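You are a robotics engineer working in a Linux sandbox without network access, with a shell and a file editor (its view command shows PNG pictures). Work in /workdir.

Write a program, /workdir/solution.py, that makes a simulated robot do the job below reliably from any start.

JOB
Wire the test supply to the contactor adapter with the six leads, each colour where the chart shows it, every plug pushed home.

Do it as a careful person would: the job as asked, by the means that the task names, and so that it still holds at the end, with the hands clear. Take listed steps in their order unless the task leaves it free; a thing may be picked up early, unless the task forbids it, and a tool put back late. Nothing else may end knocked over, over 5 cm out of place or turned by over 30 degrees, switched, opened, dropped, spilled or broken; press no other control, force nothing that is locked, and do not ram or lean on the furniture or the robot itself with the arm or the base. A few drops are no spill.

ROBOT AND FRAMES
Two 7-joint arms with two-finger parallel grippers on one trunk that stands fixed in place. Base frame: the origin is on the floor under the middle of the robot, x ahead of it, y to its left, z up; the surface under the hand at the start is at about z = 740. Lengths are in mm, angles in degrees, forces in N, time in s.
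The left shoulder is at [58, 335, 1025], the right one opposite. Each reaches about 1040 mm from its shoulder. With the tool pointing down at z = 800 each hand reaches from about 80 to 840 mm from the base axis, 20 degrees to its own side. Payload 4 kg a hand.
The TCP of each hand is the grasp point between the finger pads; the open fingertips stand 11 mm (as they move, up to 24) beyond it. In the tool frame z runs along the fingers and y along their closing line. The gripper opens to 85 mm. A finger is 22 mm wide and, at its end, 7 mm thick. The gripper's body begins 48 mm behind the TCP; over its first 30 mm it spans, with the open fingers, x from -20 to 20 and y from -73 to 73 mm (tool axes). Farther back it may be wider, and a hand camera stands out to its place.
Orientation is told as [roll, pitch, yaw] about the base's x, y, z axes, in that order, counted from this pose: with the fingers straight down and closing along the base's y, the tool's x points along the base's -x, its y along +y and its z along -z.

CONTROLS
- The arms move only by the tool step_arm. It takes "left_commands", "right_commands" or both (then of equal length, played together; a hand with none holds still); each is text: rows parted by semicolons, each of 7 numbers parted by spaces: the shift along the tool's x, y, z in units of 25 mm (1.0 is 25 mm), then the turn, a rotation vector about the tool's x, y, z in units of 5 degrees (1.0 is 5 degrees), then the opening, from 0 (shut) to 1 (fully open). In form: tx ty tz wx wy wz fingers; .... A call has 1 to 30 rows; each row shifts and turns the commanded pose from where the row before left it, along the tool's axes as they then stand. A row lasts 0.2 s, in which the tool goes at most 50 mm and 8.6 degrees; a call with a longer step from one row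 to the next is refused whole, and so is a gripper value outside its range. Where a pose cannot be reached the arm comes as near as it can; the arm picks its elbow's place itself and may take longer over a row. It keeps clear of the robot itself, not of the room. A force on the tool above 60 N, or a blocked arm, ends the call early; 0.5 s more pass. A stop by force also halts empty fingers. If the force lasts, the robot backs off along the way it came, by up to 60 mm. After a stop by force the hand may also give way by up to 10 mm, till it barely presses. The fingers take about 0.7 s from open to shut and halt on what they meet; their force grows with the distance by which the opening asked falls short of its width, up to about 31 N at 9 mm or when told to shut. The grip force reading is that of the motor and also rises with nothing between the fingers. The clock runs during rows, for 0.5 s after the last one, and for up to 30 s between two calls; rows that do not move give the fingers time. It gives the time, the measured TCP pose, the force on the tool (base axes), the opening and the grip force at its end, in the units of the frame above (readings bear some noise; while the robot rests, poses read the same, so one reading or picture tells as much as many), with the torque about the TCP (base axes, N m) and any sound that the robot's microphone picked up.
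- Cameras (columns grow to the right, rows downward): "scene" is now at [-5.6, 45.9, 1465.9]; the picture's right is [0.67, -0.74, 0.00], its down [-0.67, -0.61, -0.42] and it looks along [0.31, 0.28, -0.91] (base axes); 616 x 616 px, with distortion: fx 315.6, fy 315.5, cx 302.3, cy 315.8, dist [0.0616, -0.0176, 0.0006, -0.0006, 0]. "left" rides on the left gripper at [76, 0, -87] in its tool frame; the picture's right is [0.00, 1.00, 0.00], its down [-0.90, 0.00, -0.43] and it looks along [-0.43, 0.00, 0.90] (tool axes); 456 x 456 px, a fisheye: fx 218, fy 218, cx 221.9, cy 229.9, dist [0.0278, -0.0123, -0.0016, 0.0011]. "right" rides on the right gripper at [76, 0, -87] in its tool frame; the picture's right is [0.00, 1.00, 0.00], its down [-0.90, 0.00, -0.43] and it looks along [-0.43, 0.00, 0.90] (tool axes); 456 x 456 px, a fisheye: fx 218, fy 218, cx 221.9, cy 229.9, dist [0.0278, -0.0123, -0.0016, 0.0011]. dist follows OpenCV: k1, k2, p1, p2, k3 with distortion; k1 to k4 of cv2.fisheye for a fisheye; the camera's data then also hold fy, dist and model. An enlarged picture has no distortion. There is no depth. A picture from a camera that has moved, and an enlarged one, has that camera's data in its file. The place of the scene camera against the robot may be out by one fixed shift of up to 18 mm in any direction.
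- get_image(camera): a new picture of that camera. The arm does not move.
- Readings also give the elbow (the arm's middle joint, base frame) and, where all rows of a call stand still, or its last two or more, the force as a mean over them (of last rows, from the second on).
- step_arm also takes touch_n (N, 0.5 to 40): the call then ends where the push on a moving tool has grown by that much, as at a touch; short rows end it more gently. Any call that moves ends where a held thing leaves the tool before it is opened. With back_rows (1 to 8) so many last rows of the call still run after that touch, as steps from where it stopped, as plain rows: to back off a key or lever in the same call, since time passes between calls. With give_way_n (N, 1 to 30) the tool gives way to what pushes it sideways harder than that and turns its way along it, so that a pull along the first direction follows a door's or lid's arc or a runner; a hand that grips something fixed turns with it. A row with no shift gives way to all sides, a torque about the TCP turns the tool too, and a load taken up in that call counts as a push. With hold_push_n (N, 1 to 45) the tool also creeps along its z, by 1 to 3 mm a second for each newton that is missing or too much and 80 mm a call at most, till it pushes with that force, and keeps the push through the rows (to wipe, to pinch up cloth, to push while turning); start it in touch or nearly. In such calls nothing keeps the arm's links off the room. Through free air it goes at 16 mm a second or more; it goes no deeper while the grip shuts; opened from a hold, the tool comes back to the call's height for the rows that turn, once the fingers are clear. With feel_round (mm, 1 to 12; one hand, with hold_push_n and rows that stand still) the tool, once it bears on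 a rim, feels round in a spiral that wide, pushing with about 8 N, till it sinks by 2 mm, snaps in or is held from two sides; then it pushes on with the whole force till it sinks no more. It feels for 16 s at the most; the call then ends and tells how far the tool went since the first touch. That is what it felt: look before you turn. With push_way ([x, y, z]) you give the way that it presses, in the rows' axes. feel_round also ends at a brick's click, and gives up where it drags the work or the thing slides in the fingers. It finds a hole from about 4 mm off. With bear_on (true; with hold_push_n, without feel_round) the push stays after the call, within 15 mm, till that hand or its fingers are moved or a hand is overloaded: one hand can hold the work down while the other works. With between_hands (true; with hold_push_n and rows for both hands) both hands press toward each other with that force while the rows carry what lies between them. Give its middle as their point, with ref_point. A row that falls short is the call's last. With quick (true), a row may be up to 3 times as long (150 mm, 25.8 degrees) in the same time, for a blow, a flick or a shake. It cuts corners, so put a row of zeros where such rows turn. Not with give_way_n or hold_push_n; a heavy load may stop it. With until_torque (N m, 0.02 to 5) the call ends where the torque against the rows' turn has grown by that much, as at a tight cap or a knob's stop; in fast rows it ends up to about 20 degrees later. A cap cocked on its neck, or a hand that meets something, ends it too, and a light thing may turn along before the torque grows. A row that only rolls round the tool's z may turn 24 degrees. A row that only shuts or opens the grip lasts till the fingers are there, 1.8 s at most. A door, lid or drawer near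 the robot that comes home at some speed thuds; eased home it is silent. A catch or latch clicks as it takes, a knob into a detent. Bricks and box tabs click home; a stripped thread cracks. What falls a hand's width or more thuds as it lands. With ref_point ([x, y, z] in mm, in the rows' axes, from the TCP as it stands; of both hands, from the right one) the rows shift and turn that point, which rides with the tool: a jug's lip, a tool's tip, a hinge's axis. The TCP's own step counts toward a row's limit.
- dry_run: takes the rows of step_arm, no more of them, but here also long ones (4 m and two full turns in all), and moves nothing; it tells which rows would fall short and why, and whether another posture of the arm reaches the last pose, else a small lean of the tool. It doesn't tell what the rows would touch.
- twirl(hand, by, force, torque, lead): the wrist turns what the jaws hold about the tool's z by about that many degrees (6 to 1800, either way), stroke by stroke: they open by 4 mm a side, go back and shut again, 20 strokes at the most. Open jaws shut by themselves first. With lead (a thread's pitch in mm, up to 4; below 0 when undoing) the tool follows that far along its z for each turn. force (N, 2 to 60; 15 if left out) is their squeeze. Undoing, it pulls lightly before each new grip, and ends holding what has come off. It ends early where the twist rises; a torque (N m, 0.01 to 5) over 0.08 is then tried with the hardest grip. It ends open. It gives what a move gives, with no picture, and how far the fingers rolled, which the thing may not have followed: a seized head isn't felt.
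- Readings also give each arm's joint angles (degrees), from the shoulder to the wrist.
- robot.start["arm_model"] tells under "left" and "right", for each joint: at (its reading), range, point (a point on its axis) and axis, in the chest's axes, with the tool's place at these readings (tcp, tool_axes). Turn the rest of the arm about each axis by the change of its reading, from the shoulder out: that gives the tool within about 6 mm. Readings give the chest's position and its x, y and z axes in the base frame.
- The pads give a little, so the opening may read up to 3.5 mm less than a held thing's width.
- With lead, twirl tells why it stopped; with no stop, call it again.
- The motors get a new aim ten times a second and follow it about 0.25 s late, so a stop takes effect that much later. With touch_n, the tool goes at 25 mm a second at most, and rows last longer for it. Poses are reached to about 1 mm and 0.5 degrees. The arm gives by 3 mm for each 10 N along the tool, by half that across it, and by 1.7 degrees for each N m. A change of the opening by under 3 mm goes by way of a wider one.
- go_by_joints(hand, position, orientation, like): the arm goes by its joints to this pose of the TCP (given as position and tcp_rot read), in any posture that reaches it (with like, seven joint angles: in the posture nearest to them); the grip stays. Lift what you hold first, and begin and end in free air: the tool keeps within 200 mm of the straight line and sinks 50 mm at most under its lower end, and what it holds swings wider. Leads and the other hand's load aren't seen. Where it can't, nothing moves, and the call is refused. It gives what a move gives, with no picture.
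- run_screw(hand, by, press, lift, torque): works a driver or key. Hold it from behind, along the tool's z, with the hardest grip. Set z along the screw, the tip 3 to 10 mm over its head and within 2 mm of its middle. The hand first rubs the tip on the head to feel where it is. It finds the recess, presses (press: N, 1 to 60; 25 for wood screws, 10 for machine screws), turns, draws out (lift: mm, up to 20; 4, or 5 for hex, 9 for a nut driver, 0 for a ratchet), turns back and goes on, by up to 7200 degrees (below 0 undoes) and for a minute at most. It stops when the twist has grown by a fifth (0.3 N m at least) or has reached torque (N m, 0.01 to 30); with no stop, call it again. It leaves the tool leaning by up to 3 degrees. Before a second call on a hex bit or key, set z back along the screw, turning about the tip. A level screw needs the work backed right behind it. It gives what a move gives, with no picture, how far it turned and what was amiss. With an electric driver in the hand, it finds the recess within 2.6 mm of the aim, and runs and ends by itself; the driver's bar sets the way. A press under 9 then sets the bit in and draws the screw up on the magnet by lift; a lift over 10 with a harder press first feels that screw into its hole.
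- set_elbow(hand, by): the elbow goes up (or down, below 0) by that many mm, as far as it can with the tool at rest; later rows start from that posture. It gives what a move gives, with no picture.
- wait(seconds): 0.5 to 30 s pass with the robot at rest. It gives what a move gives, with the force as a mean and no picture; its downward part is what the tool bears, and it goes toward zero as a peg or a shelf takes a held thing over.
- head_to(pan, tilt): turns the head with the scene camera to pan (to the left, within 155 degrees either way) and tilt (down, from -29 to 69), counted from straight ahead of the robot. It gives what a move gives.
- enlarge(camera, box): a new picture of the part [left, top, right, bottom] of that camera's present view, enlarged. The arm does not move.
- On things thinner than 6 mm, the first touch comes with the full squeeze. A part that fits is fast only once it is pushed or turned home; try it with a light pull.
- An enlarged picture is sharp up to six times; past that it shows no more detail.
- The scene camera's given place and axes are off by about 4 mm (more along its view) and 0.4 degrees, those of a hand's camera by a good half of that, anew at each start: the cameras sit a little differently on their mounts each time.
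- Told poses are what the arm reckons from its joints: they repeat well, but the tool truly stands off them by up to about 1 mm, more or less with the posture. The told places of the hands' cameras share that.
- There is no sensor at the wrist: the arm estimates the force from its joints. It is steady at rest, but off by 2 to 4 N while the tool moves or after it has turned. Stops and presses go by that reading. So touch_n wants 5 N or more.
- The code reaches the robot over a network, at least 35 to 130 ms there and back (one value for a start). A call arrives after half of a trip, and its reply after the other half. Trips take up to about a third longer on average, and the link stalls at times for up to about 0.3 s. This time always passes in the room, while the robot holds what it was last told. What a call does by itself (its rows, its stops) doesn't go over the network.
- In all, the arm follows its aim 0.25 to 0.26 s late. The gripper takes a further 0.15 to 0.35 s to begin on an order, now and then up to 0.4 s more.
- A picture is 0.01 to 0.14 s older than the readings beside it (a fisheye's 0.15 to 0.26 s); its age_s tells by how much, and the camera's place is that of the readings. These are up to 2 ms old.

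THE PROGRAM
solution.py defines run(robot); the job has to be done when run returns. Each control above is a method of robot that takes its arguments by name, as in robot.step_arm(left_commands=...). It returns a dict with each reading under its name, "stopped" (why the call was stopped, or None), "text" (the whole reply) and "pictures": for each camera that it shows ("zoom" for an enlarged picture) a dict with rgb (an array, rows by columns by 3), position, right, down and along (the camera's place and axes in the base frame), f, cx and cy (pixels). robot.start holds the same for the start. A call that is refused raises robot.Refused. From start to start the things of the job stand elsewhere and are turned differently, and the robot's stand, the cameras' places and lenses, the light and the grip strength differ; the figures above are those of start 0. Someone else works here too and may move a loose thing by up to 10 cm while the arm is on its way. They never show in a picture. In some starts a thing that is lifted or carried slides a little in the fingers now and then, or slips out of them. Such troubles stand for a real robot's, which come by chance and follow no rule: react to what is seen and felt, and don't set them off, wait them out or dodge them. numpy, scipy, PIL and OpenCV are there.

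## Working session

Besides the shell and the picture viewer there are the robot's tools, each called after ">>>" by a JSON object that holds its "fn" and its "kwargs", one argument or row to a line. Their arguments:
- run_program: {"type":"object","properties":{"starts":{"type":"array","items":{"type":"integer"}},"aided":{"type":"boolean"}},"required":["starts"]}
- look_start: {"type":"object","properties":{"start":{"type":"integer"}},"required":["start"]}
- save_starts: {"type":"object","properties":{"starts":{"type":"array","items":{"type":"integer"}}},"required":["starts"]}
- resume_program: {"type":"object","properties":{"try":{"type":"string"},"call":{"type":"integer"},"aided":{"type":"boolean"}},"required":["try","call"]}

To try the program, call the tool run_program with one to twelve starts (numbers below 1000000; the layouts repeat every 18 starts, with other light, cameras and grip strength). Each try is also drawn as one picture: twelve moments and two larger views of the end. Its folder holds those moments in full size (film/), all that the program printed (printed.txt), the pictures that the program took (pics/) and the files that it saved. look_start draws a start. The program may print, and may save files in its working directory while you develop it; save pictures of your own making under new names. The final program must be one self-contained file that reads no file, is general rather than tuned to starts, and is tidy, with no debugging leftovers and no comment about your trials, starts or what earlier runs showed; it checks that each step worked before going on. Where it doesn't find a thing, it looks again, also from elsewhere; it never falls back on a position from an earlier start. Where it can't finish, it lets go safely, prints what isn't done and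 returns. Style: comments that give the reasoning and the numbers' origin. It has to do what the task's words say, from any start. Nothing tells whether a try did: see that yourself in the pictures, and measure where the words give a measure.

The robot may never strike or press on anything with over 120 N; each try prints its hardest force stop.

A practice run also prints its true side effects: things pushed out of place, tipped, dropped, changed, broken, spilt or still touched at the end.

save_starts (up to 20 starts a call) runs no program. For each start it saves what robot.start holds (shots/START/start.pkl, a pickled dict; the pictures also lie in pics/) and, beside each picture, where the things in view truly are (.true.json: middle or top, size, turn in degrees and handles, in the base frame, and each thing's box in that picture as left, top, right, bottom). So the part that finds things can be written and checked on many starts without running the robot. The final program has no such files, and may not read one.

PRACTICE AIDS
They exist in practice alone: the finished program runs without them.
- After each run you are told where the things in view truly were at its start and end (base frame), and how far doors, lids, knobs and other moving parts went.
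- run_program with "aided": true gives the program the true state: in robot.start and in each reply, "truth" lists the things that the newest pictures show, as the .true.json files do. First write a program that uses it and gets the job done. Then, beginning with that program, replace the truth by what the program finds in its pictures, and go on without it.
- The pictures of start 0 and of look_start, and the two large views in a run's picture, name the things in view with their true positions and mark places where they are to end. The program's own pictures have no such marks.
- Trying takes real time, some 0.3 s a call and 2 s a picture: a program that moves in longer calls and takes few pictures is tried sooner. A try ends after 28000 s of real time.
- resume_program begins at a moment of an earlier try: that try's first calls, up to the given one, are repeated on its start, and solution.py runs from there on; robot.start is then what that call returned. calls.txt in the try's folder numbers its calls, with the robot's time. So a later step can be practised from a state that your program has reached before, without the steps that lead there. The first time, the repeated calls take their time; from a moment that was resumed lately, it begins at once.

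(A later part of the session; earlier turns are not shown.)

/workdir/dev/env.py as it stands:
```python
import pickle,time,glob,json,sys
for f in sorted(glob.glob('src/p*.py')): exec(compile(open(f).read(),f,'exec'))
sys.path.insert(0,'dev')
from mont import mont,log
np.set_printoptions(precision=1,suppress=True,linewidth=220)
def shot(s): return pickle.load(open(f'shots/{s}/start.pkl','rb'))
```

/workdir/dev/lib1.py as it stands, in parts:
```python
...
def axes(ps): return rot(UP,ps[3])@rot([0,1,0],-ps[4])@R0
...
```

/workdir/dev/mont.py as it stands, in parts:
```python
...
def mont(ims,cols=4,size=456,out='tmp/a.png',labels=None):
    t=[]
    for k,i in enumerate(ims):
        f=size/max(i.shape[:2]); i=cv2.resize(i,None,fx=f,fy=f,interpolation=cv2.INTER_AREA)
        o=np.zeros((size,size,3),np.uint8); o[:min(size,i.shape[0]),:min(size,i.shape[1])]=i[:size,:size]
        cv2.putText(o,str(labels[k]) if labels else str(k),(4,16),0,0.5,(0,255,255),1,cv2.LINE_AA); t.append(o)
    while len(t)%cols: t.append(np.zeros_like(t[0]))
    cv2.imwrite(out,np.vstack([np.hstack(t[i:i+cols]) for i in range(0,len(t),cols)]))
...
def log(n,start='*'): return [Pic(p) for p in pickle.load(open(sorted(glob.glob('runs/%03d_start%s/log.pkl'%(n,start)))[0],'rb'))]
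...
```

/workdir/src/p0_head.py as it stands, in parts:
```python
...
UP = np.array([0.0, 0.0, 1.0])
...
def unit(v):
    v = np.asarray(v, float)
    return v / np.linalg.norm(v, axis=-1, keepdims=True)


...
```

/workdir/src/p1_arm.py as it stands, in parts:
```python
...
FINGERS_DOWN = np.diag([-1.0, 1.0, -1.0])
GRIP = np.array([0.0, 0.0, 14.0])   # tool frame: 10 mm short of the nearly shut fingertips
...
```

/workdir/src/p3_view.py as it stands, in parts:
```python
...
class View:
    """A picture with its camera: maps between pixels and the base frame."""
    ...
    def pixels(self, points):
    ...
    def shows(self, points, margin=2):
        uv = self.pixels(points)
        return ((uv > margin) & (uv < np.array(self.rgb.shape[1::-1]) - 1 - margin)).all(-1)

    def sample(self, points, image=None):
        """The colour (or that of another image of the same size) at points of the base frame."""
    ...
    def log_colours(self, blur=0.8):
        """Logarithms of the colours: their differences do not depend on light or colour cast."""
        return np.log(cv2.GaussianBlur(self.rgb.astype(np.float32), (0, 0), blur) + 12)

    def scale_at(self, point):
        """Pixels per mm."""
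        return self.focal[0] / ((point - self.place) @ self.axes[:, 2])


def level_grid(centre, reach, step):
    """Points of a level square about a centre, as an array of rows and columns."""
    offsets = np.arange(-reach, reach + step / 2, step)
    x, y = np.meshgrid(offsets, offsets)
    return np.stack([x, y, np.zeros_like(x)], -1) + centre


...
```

View /workdir/tmp/a.png

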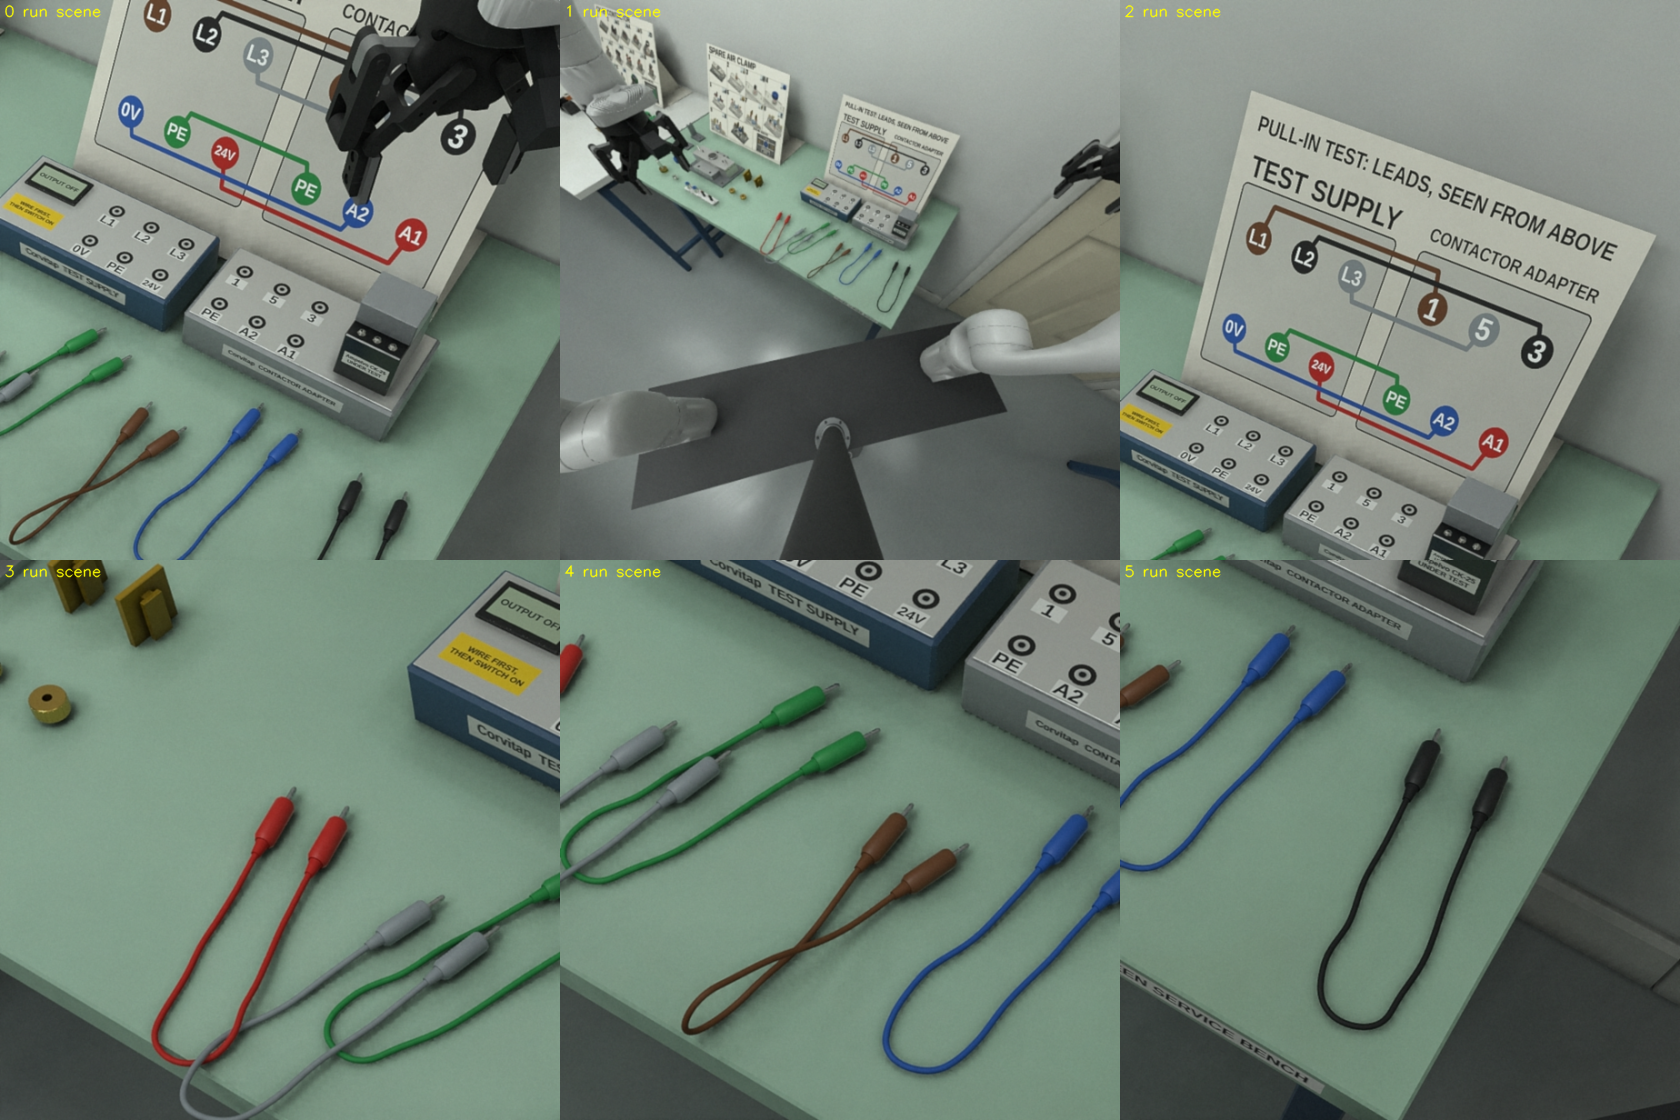

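```bash
cd /workdir && python3 dev/mont.py 9 "" 3 560; python3 - <<'EOF'
exec(open('dev/env.py').read())
for p in log(9): print(p.get('tag'),p.get('cam'),p['rgb'].shape,p['f'],p.get('age_s'),list(p.keys()))
for p in log(12,12): print(p.get('tag'),p.get('cam'),p['rgb'].shape,p['f'],p.get('age_s'))
EOF
```

```text
hang right (456, 456, 3) 481.4 0.231 ['position', 'right', 'down', 'along', 'f', 'cx', 'cy', 'age_s', 'rgb', 'tag', 'cam', 'truth', 'state']
caught right (456, 456, 3) 731.5 0.201 ['position', 'right', 'down', 'along', 'f', 'cx', 'cy', 'age_s', 'rgb', 'tag', 'cam', 'truth', 'state']
 scene (616, 616, 3) 287.6 0.132 ['position', 'right', 'down', 'along', 'f', 'cx', 'cy', 'fy', 'dist', 'model', 'age_s', 'rgb', 'tag', 'cam', 'truth', 'state']
hang2 left (456, 456, 3) 455.6 0.253 ['position', 'right', 'down', 'along', 'f', 'cx', 'cy', 'age_s', 'rgb', 'tag', 'cam', 'truth', 'state']
caught left (456, 456, 3) 730.2 0.244 ['position', 'right', 'down', 'along', 'f', 'cx', 'cy', 'age_s', 'rgb', 'tag', 'cam', 'truth', 'state']
run scene (616, 616, 3) 997.7 0.042
run scene (616, 616, 3) 258.1 0.039
run scene (616, 616, 3) 923.3 0.039
run scene (616, 616, 3) 1660.6 0.029
run scene (616, 616, 3) 1610.7 0.019
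run scene (616, 616, 3) 1477.3 0.02
```

View /workdir/tmp/a.png

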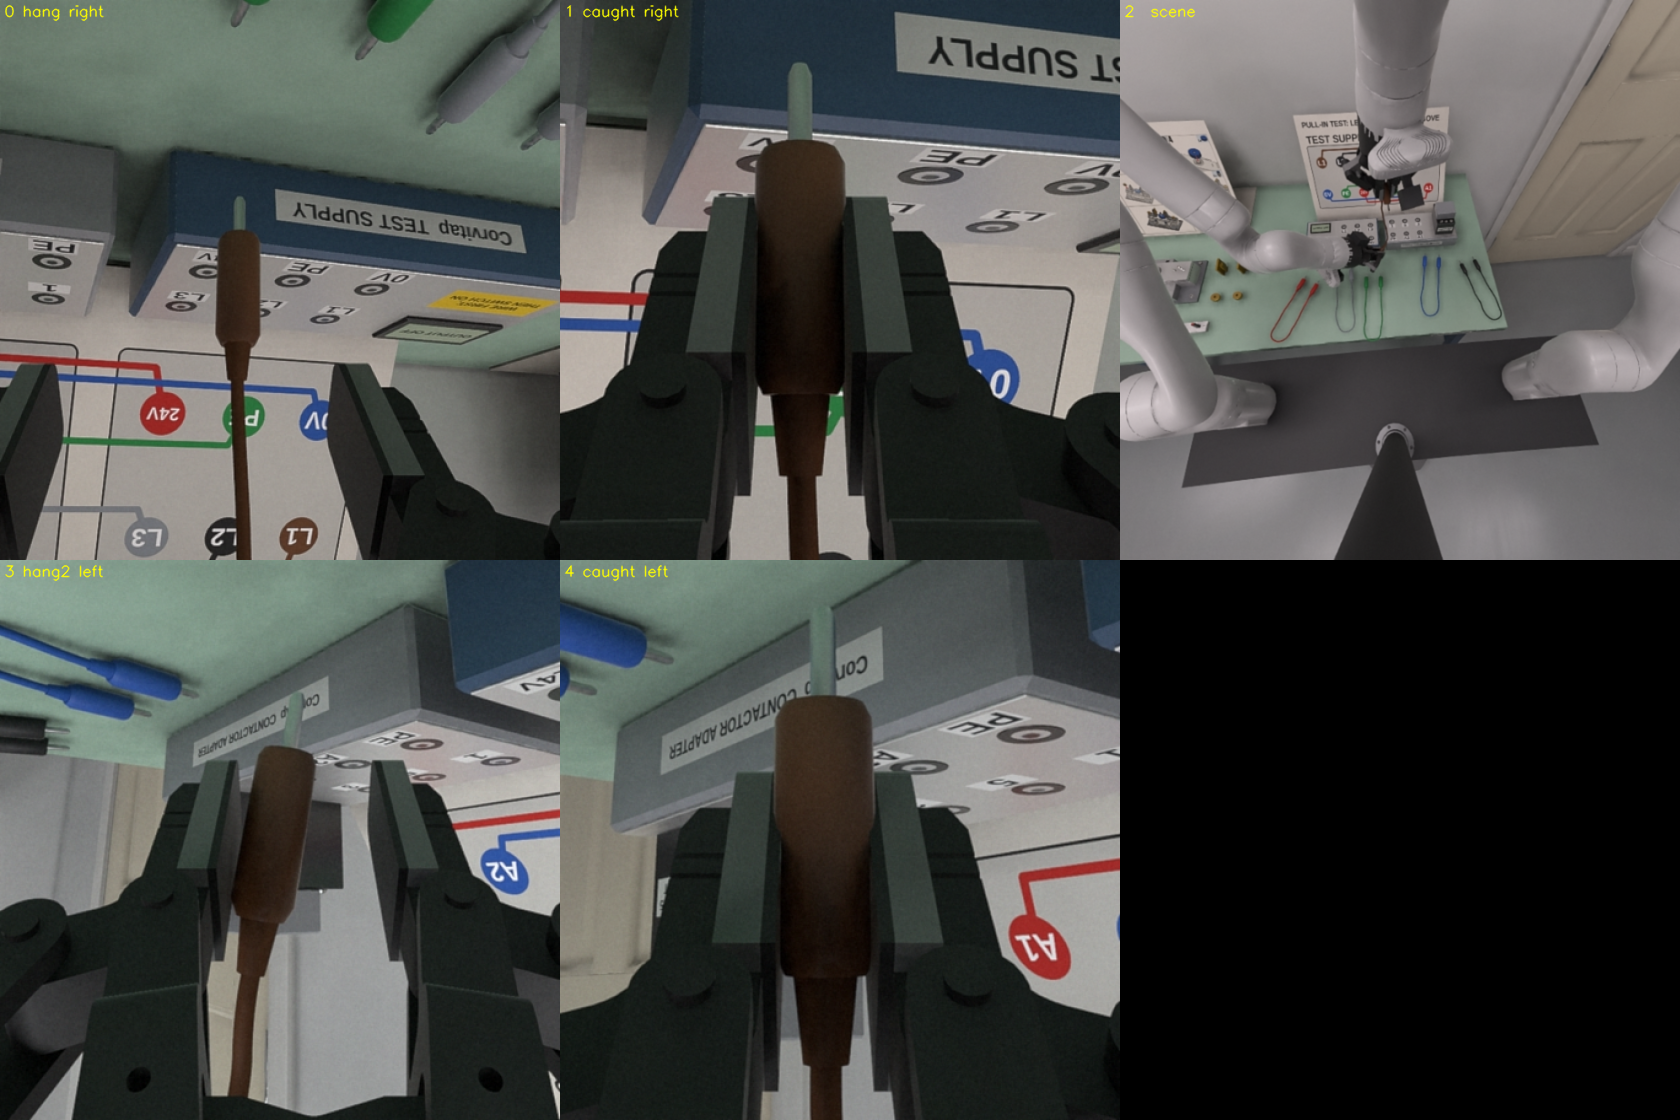

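```bash
cd /workdir && python3 - <<'EOF'
exec(open('dev/env.py').read())
L=log(9)
ims=[]
for i in (0,1,4):
    p=L[i]; v=View(p)
    T=[t for t in p['truth'] if t['name']=='brown plug']; print(T)
    t=min(T,key=lambda t:np.linalg.norm(np.array(t['centre'])-v.place))
    c=np.array(t['centre']); ray=unit(c-v.place); ax=UP.copy()
    side=unit(np.cross(ax,ray)); print(np.linalg.norm(c-v.place),np.degrees(np.arcsin(ray@ax)))
    s,w=np.meshgrid(np.arange(-36,40,.05),np.arange(-12,12,.05))
    im=v.sample(c+s[...,None]*ax+w[...,None]*side)
    im=(255*(im/255)**.6).astype(np.uint8)[...,::-1].copy()
    for k in range(-35,40,5): cv2.line(im,(int((k+36)*20),0),(int((k+36)*20),15),(0,255,255),1); cv2.putText(im,str(k+29),(int((k+36)*20),28),0,.4,(0,255,255))
    ims.append(im)
cv2.imwrite('tmp/a.png',np.vstack(ims))
EOF
tail -5 runs/009_start14/calls.txt | cut -c1-200
```

```text
[{'name': 'brown plug', 'centre': [374.0, 67.0, 1131.0], 'size': [13.0, 13.0, 58.0], 'yaw': 35.0, 'tilt': 60, 'foot_top_z': [1111.0, 1151.0]}, {'name': 'brown plug', 'centre': [415.0, 12.0, 824.0], 'size': [13.0, 13.0, 58.0], 'yaw': -139.0, 'tilt': 2, 'foot_top_z': [795.0, 853.0]}]
172.20235190031522 -20.426652525302856
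[{'name': 'brown plug', 'centre': [374.0, 67.0, 1131.0], 'size': [13.0, 13.0, 58.0], 'yaw': 35.0, 'tilt': 60, 'foot_top_z': [1111.0, 1151.0]}, {'name': 'brown plug', 'centre': [415.0, 12.0, 824.0], 'size': [13.0, 13.0, 58.0], 'yaw': -139.0, 'tilt': 0, 'foot_top_z': [795.0, 853.0]}]
123.98386991863096 -9.845383827092911
[{'name': 'brown plug', 'centre': [405.0, 11.0, 825.0], 'size': [13.0, 13.0, 58.0], 'yaw': -101.0, 'tilt': 4, 'foot_top_z': [796.0, 855.0]}, {'name': 'brown plug', 'centre': [344.0, -20.0, 1120.0], 'size': [13.0, 13.0, 58.0], 'yaw': -136.0, 'tilt': 30, 'foot_top_z': [1090.0, 1149.0]}]
117.32898192688795 -11.703577212849288
27 35.9 s step_arm
28 35.9 s enlarge
29 37.0 s step_arm
30 38.4 s step_arm
31 38.4 s enlarge
```

View /workdir/tmp/a.png

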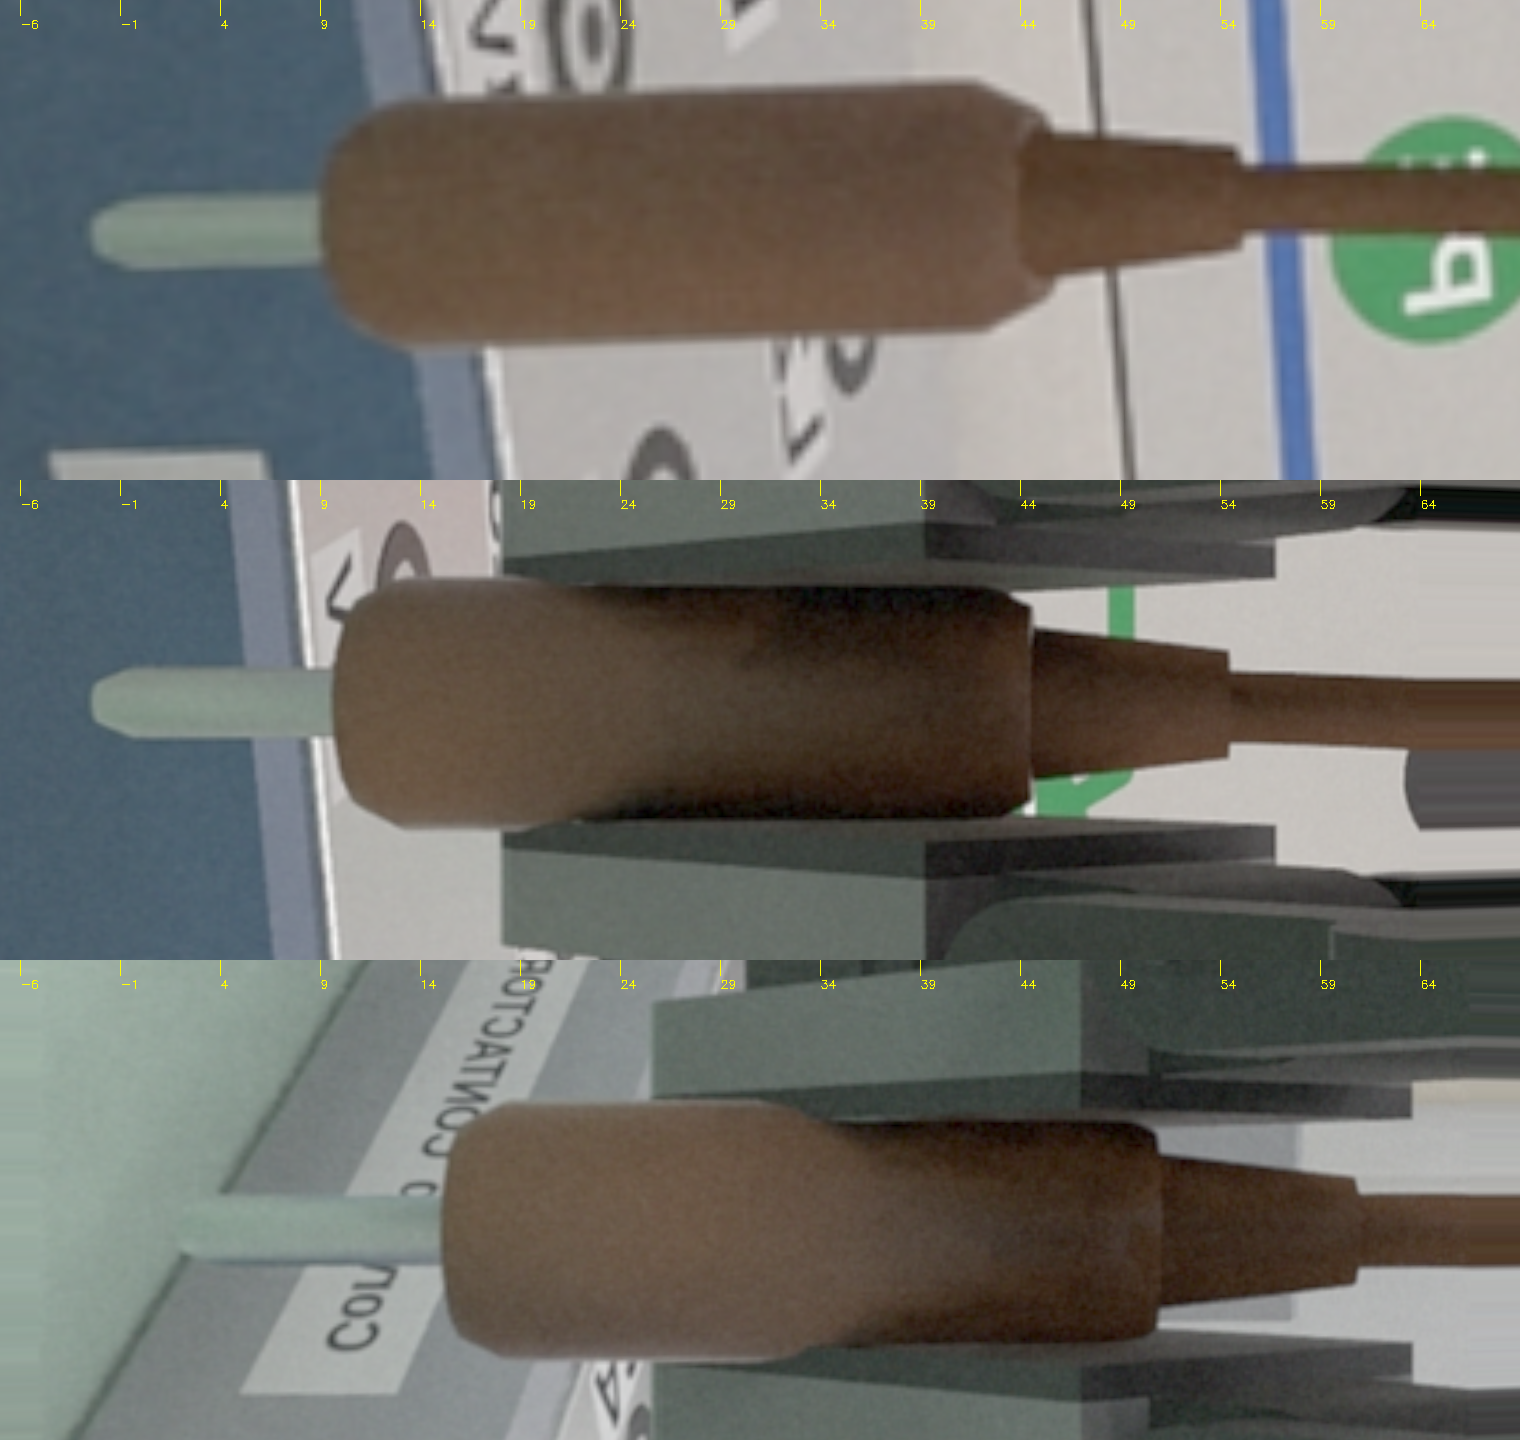

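```bash
cd /workdir && ls shots/0 shots/0/pics && python3 - <<'EOF'
exec(open('dev/env.py').read())
np.set_printoptions(precision=2)
from collections import defaultdict
D=defaultdict(list)
for s in range(18):
    st=shot(s)
    for cam in('left','right'):
        v=View(st['pictures'][cam]); f=glob.glob(f'shots/{s}/pics/*{cam}.true.json')
        T=json.load(open(f[0])); T=T if isinstance(T,list) else T.get('things',T)
        for t in T:
            if t['name'].endswith(' plug'):
                c=np.array(t['centre'])
                if not v.shows(c,10): continue
                g=level_grid(c,5,1.); lc=np.log(v.sample(g).reshape(-1,3)+12)
                tab=np.median(np.log(v.sample(level_grid(c,45,3.)).reshape(-1,3)+12),0)
                if tab[1]-tab[0]<.08: continue
                d=np.linalg.norm(lc-tab,axis=1); m=np.median(lc[d>=np.percentile(d,60)],0)
                D[t['name']].append([m[0]-m[1],m[2]-m[1],m.mean(),m.mean()-tab.mean()]); D['table'].append([tab[0]-tab[1],tab[2]-tab[1],tab.mean(),0])
for k,a in D.items(): print(k,len(a),np.percentile(a,10,0),np.median(a,0),np.percentile(a,90,0))
EOF
```

```text
shots/0:
pics
start.pkl

shots/0/pics:
000_left.json
000_left.png
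000_left.true.json
000_right.json
000_right.png
000_right.true.json
000_scene.json
000_scene.png
000_scene.true.json
grey plug 62 [-0.1  -0.05  4.81 -0.27] [-0.06 -0.01  5.   -0.17] [-0.03  0.04  5.15 -0.08]
table 304 [-0.16 -0.14  4.96  0.  ] [-0.13 -0.09  5.13  0.  ] [-0.1  -0.05  5.28  0.  ]
green plug 70 [-0.81 -0.55  4.4  -0.69] [-0.72 -0.49  4.52 -0.54] [-0.62 -0.43  4.71 -0.47]
brown plug 66 [ 0.24 -0.31  4.23 -0.77] [ 0.28 -0.24  4.44 -0.65] [ 0.33 -0.19  4.59 -0.57]
blue plug 66 [-0.43  0.43  4.4  -0.57] [-0.39  0.49  4.63 -0.47] [-0.34  0.52  4.79 -0.38]
red plug 40 [ 0.73 -0.13  4.28 -0.76] [ 0.88 -0.08  4.55 -0.65] [ 1.06 -0.04  4.75 -0.5 ]
```

```bash
cd /workdir && cat >> src/p3_view.py <<'EOF'
def edge_lines(view, points, tangents):
    """Where points of an outline lie in a picture, and the unit vectors across the outline there."""
    uv = view.pixels(points)
    along = unit(view.pixels(points + 0.1 * tangents) - uv)
    return uv, along[:, ::-1] * [1, -1]


def fit_outline(view, outline, spread, reaches):
    """Pull a model's outline onto the edges of a picture.

    outline(changes) gives points and tangents; `spread` is how large each change is likely to
    be, and `reaches` how far (mm) edges are sought in each round.  Gives the changes and the
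    share of the outline that ends on an edge.
    """
    image = cv2.GaussianBlur(view.rgb.astype(np.float32), (0, 0), 0.8)
    spread = np.array(spread, float)
    changes = np.zeros(len(spread))
    scale = view.scale_at(outline(changes)[0].mean(0))
    for reach in reaches:
        uv, across = edge_lines(view, *outline(changes))
        span = max(2.0, reach * scale)
        steps = np.arange(-np.ceil(span) - 2, np.ceil(span) + 2.1, 0.5)
        spots = uv[:, None] + steps[:, None] * across[:, None]
        profile = np.mean([cv2.remap(image, np.float32(spots + k * across[:, None, ::-1] * [1, -1]), None,
                                     cv2.INTER_LINEAR, borderMode=cv2.BORDER_REPLICATE) for k in (-1, 0, 1)], 0)
        slope = np.linalg.norm(profile[:, 4:] - profile[:, :-4], axis=2)
        slope /= profile.mean((1, 2))[:, None] + 20
        before, here, after, steps = slope[:, :-2], slope[:, 1:-1], slope[:, 2:], steps[3:-3]
        merit = np.tanh(here / 0.25) * np.exp(-(steps / span) ** 2) * (here > before) * (here >= after)
        pick = np.arange(len(uv)), merit.argmax(1)
        before, here, after = before[pick], here[pick], after[pick]
        offset = steps[pick[1]] + 0.25 * np.clip((after - before) / (2 * here - before - after + 1e-9), -1, 1)
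        edges = uv + offset[:, None] * across
        clear = np.tanh(here / 0.15) ** 2 * (merit[pick] > 0) * view.shows(outline(changes)[0])

        def misses(c):
            return np.sum((view.pixels(outline(c)[0]) - edges) * across, 1)

        slopes = np.column_stack([misses(changes + 0.01 * c) + offset for c in np.diag(spread)]) * 100
        step = np.zeros(len(spread))
        for tolerance in (span, span / 2, span / 3, span / 3):
            # Edges are good to about half a pixel; far-off ones belong to something else.
            weight = clear / (1 + ((slopes @ step - offset) / tolerance) ** 2) ** 2 / 0.5 ** 2
            step = np.linalg.solve(slopes.T * weight @ slopes + np.eye(len(spread)),
                                   slopes.T * weight @ offset - changes / spread)
        changes += step * spread
    return changes, np.mean(clear * (np.abs(misses(changes)) < max(1.0, 0.25 * scale)))


EOF
cat > src/p5_plug.py <<'EOF'
# --------------------------------------------------------------------------- plugs

# Each lead's colour as log(red / green), log(blue / green) and the log of its brightness
# against the light surfaces around it.
COLOURS = {"red": (0.88, -0.08, -0.65), "green": (-0.72, -0.49, -0.55), "blue": (-0.39, 0.49, -0.5),
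           "brown": (0.28, -0.24, -0.7), "grey": (-0.04, 0.02, -0.3), "black": (-0.02, 0.0, -1.3)}
# Along a plug from its tip: the pin ends at 14, the 13 mm thick body at 48, the sleeve at 58.
PIN, BODY_MIDDLE, PLUG_LENGTH, BODY_RADIUS = 14.0, 31.0, 58.0, 6.5


def _plug_outline():
    """Rows of (distance from the tip, radius, angle round the axis, taper).  Angles 0 and 180 are
    the flanks; points at other angles lie on the rim of an end face."""
    rows = []
    for angle in (0, 180):
        rows += [(s, 1.8, angle, 0) for s in (3, 6, 9)]
        rows += [(s, BODY_RADIUS, angle, 0) for s in np.linspace(17, 44, 16)]
        rows += [(s, 5.0 + (48 - s) / 2, angle, -0.5) for s in (46, 47)]
        rows += [(s, 2.7 + (58 - s) * 0.11, angle, -0.11) for s in (50.5, 52.5, 54.5, 56.5)]
    rows += [(PIN, 5.2, -angle, 0) for angle in np.linspace(35, 145, 9)]
    rows += [(48, 5.0, angle, 0) for angle in (25, 31, 149, 155)]
    rows += [(PLUG_LENGTH, 2.7, angle, 0) for angle in (32, 148)]
    return np.array(rows, float)


PLUG_OUTLINE = _plug_outline()
ON_RIM = PLUG_OUTLINE[:, 2] % 180 != 0


class Plug:
    """The middle of a plug's body, and its axis from the pin toward the cable."""

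    def __init__(self, middle, axis):
        self.middle, self.axis = np.array(middle, float), unit(axis)

    def at(self, from_tip):
        return self.middle + np.multiply.outer(np.subtract(from_tip, BODY_MIDDLE), self.axis)

    def seen_from(self, eye):
        """The line of sight, the way across the plug in the picture, and the way through it that
        points toward the cable in the picture."""
        sight = unit(self.middle - eye)
        across = unit(np.cross(self.axis, sight))
        return sight, across, np.cross(self.axis, across) * np.copysign(1, sight @ self.axis)

    def outline(self, eye):
        _, across, through = self.seen_from(eye)
        s, radius, angle, taper = (column[:, None] for column in PLUG_OUTLINE.T)
        centres = self.at(s[:, 0])
        through = through * np.sign(((centres - eye) @ self.axis) * ((self.middle - eye) @ self.axis))[:, None]
        cos, sin = np.cos(np.radians(angle)), np.sin(np.radians(angle))
        outward = cos * across + sin * through
        return centres + radius * outward, np.where(ON_RIM[:, None], cos * through - sin * across,
                                                    self.axis + taper * outward)


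def tints(log_colours, light):
    """Colours in the terms of COLOURS."""
    red, green, blue = np.moveaxis(log_colours, -1, 0)
    return np.stack([red - green, blue - green, (red + green + blue) / 3 - light], -1)


def unlikeness(tint, colour):
    """How far tints are from a lead's colour; shade and gloss vary a tint by about 1 on this scale."""
    wanted = np.array(COLOURS[colour])
    hue, strength = unit(wanted[:2]), np.linalg.norm(wanted[:2])
    off = tint - wanted
    return np.sqrt((off[..., :2] @ hue / (0.08 + 0.3 * strength)) ** 2
                   + (off[..., :2] @ [-hue[1], hue[0]] / (0.08 + 0.1 * strength)) ** 2 + (off[..., 2] / 0.55) ** 2)


def match_plug(view, colour, guesses, reach, shown=None):
    """The guess whose outline and colour fit best when slid across the picture by up to `reach`."""
    shown = np.ones(len(ON_RIM), bool) if shown is None else shown
    scale = view.scale_at(np.mean([guess.middle for guess in guesses], 0))
    shrink = min(1.0, 1.6 / scale)                   # 1.6 pixels a mm are enough here
    image = cv2.resize(view.log_colours(0.5 * scale), None, fx=shrink, fy=shrink)
    tint = tints(image, np.percentile(image.mean(2), 75))
    likeness = cv2.blur(np.float32(1 / (1 + (unlikeness(tint, colour) / 1.8) ** 4)), (3, 3))
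    down, right = np.gradient(np.float32(tint * [2, 2, 1]), axis=(0, 1))
    edges = [np.tanh(np.linalg.norm(np.cos(a) * right + np.sin(a) * down, axis=2) / 0.06).astype(np.float32)
             for a in np.arange(8) * np.pi / 8]
    edges = [edges[k] - 0.5 * edges[k - 4] for k in range(8)]        # an edge the other way speaks against it
    half = int(reach * scale * shrink)

    def window(chart, uv):
        return cv2.getRectSubPix(chart, (2 * half + 1,) * 2, tuple((uv + 0.5) * shrink - 0.5))

    best, best_score = None, -np.inf
    for guess in guesses:
        uv, across = edge_lines(view, *guess.outline(view.place))
        ways = np.round(np.arctan2(across[:, 1], across[:, 0]) / (np.pi / 8)).astype(int) % 8
        flank = 3.5 * guess.seen_from(view.place)[1]
        inside = view.pixels([*guess.at([18, 24, 34, 43]) + flank, *guess.at([18, 24, 34, 43]) - flank,
                              *guess.at([51, 55])])
        score = (np.mean([window(edges[k], p) for k, p in zip(ways[shown], uv[shown])], 0)
                 * np.mean([window(likeness, p) for p in inside], 0))
        row, column = np.unravel_index(score.argmax(), score.shape)
        if score[row, column] > best_score:
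            slide = view.axes[:, :2] @ [column - half, row - half] / (shrink * view.scale_at(guess.middle))
            best, best_score = Plug(guess.middle + slide, guess.axis), score[row, column]
    return best, best_score


def fit_plug(view, plug, ways, leans, shown=None):
    """Refine a plug; `ways` and `leans` are the likely changes of its middle and of its axis."""
    shown = np.ones(len(ON_RIM), bool) if shown is None else shown

    def changed(changes):
        return Plug(plug.middle + changes[:len(ways)] @ ways, plug.axis + changes[len(ways):] @ leans)

    changes, support = fit_outline(view, lambda c: [part[shown] for part in changed(c).outline(view.place)],
                                   np.ones(len(ways) + len(leans)), (1.5, 1.0, 0.6, 0.4))
    return changed(changes), support


def find_hanging_plug(view, colour, expected, reach):
    """A plug that hangs pin down within `reach` of a point, and how sure the find is."""
    sight, across, through = Plug(expected, UP).seen_from(view.place)
    far = np.linalg.norm(expected - view.place)
    guesses = [Plug(expected + deeper * sight, UP + lean * across)
               for deeper in np.arange(-reach, reach + 1, 0.06 * far) for lean in np.arange(-0.3, 0.31, 0.06)]
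    plug, score = match_plug(view, colour, guesses, reach)
    plug, support = fit_plug(view, plug, np.array([2 * across, 2 * UP, 8 * unit(plug.middle - view.place)]),
                             0.05 * np.array([across, through]))
    return plug, score, support


def find_held_plug(view, colour, tcp, axes, expected):
    """The plug between a hand's pads, which keep its axis square to their closing line."""
    sight, across, through = expected.seen_from(view.place)
    # The plug dents the pads, so its flanks do not show where they touch.
    shown = ON_RIM | (np.abs(PLUG_OUTLINE[:, 0] - 35) > 10)
    plug, score = match_plug(view, colour, [Plug(expected.middle + deeper * sight, expected.axis)
                                            for deeper in np.arange(-9, 10, 3.0)], 14, shown)
    plug, support = fit_plug(view, plug, np.array([2 * across, 2 * plug.axis, 4 * sight]),
                             np.array([0.005 * across, 0.1 * through]), shown)
    return plug, score, support


EOF
cat > dev/draw.py <<'EOF'
def draw(view,plugs=(),pts=(),gamma=.75,up=1):
    im=(255*(view.rgb/255)**gamma).astype(np.uint8)[...,::-1].copy()
    if up!=1: im=cv2.resize(im,None,fx=up,fy=up,interpolation=cv2.INTER_CUBIC)
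    P=[p.outline(view.place)[0] for p in plugs]+[p.at([0.]) for p in plugs]+[np.reshape(p,(-1,3)) for p in pts]
    for q in P:
        for u in view.pixels(q): cv2.circle(im,tuple(np.round(((u+.5)*up-.5)*16).astype(int)),18,(0,255,255),-1,cv2.LINE_AA,4)
    return im
def toolof(p,h=None):
    h=h or p['cam']; st=p['state']
    return np.array(st[h+'_position']),Rotation.from_euler('xyz',st[h+'_tcp_rot'],degrees=True).as_matrix()@FINGERS_DOWN
EOF
echo "exec(open('dev/draw.py').read())" >> dev/env.py
python3 - <<'EOF'
exec(open('dev/env.py').read())
np.set_printoptions(precision=2)
L=log(9); ims=[]
for i in (0,1,3,4):
    p=L[i]; v=View(p)
    T=[t for t in p['truth'] if t['name']=='brown plug']
    t=min(T,key=lambda t:np.linalg.norm(np.array(t['centre'])-v.place)); c=np.array(t['centre'])
    tcp,ax=toolof(p); t0=time.time()
    if 'hang' in p['tag']: pl,sc,su=find_hanging_plug(v,'brown',c+[8,-10,6],30)
    else: pl,sc,su=find_held_plug(v,'brown',tcp,ax,Plug(tcp+ax@GRIP-8*UP,UP))
    print(i,round(time.time()-t0,2),(pl.at(29)-c)@ax,np.degrees(pl.axis[:2]),t['tilt'],round(sc,2),round(su,2))
    ims.append(draw(v,[pl],up=2))
mont(ims,2,800)
EOF
```

```text
0 0.11 [ 0.06 -0.88  6.2 ] [ 3.29 -0.86] 2 0.72 0.98
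1 0.02 [ 0.83 -0.85  4.32] [-4.48 -1.06] 0 0.42 0.9
3 0.11 [-18.68   1.91  26.62] [-2.62 -0.75] 10 0.6 0.36
4 0.02 [-1.74  1.54 -2.11] [-2.07  2.86] 4 0.5 0.95
```

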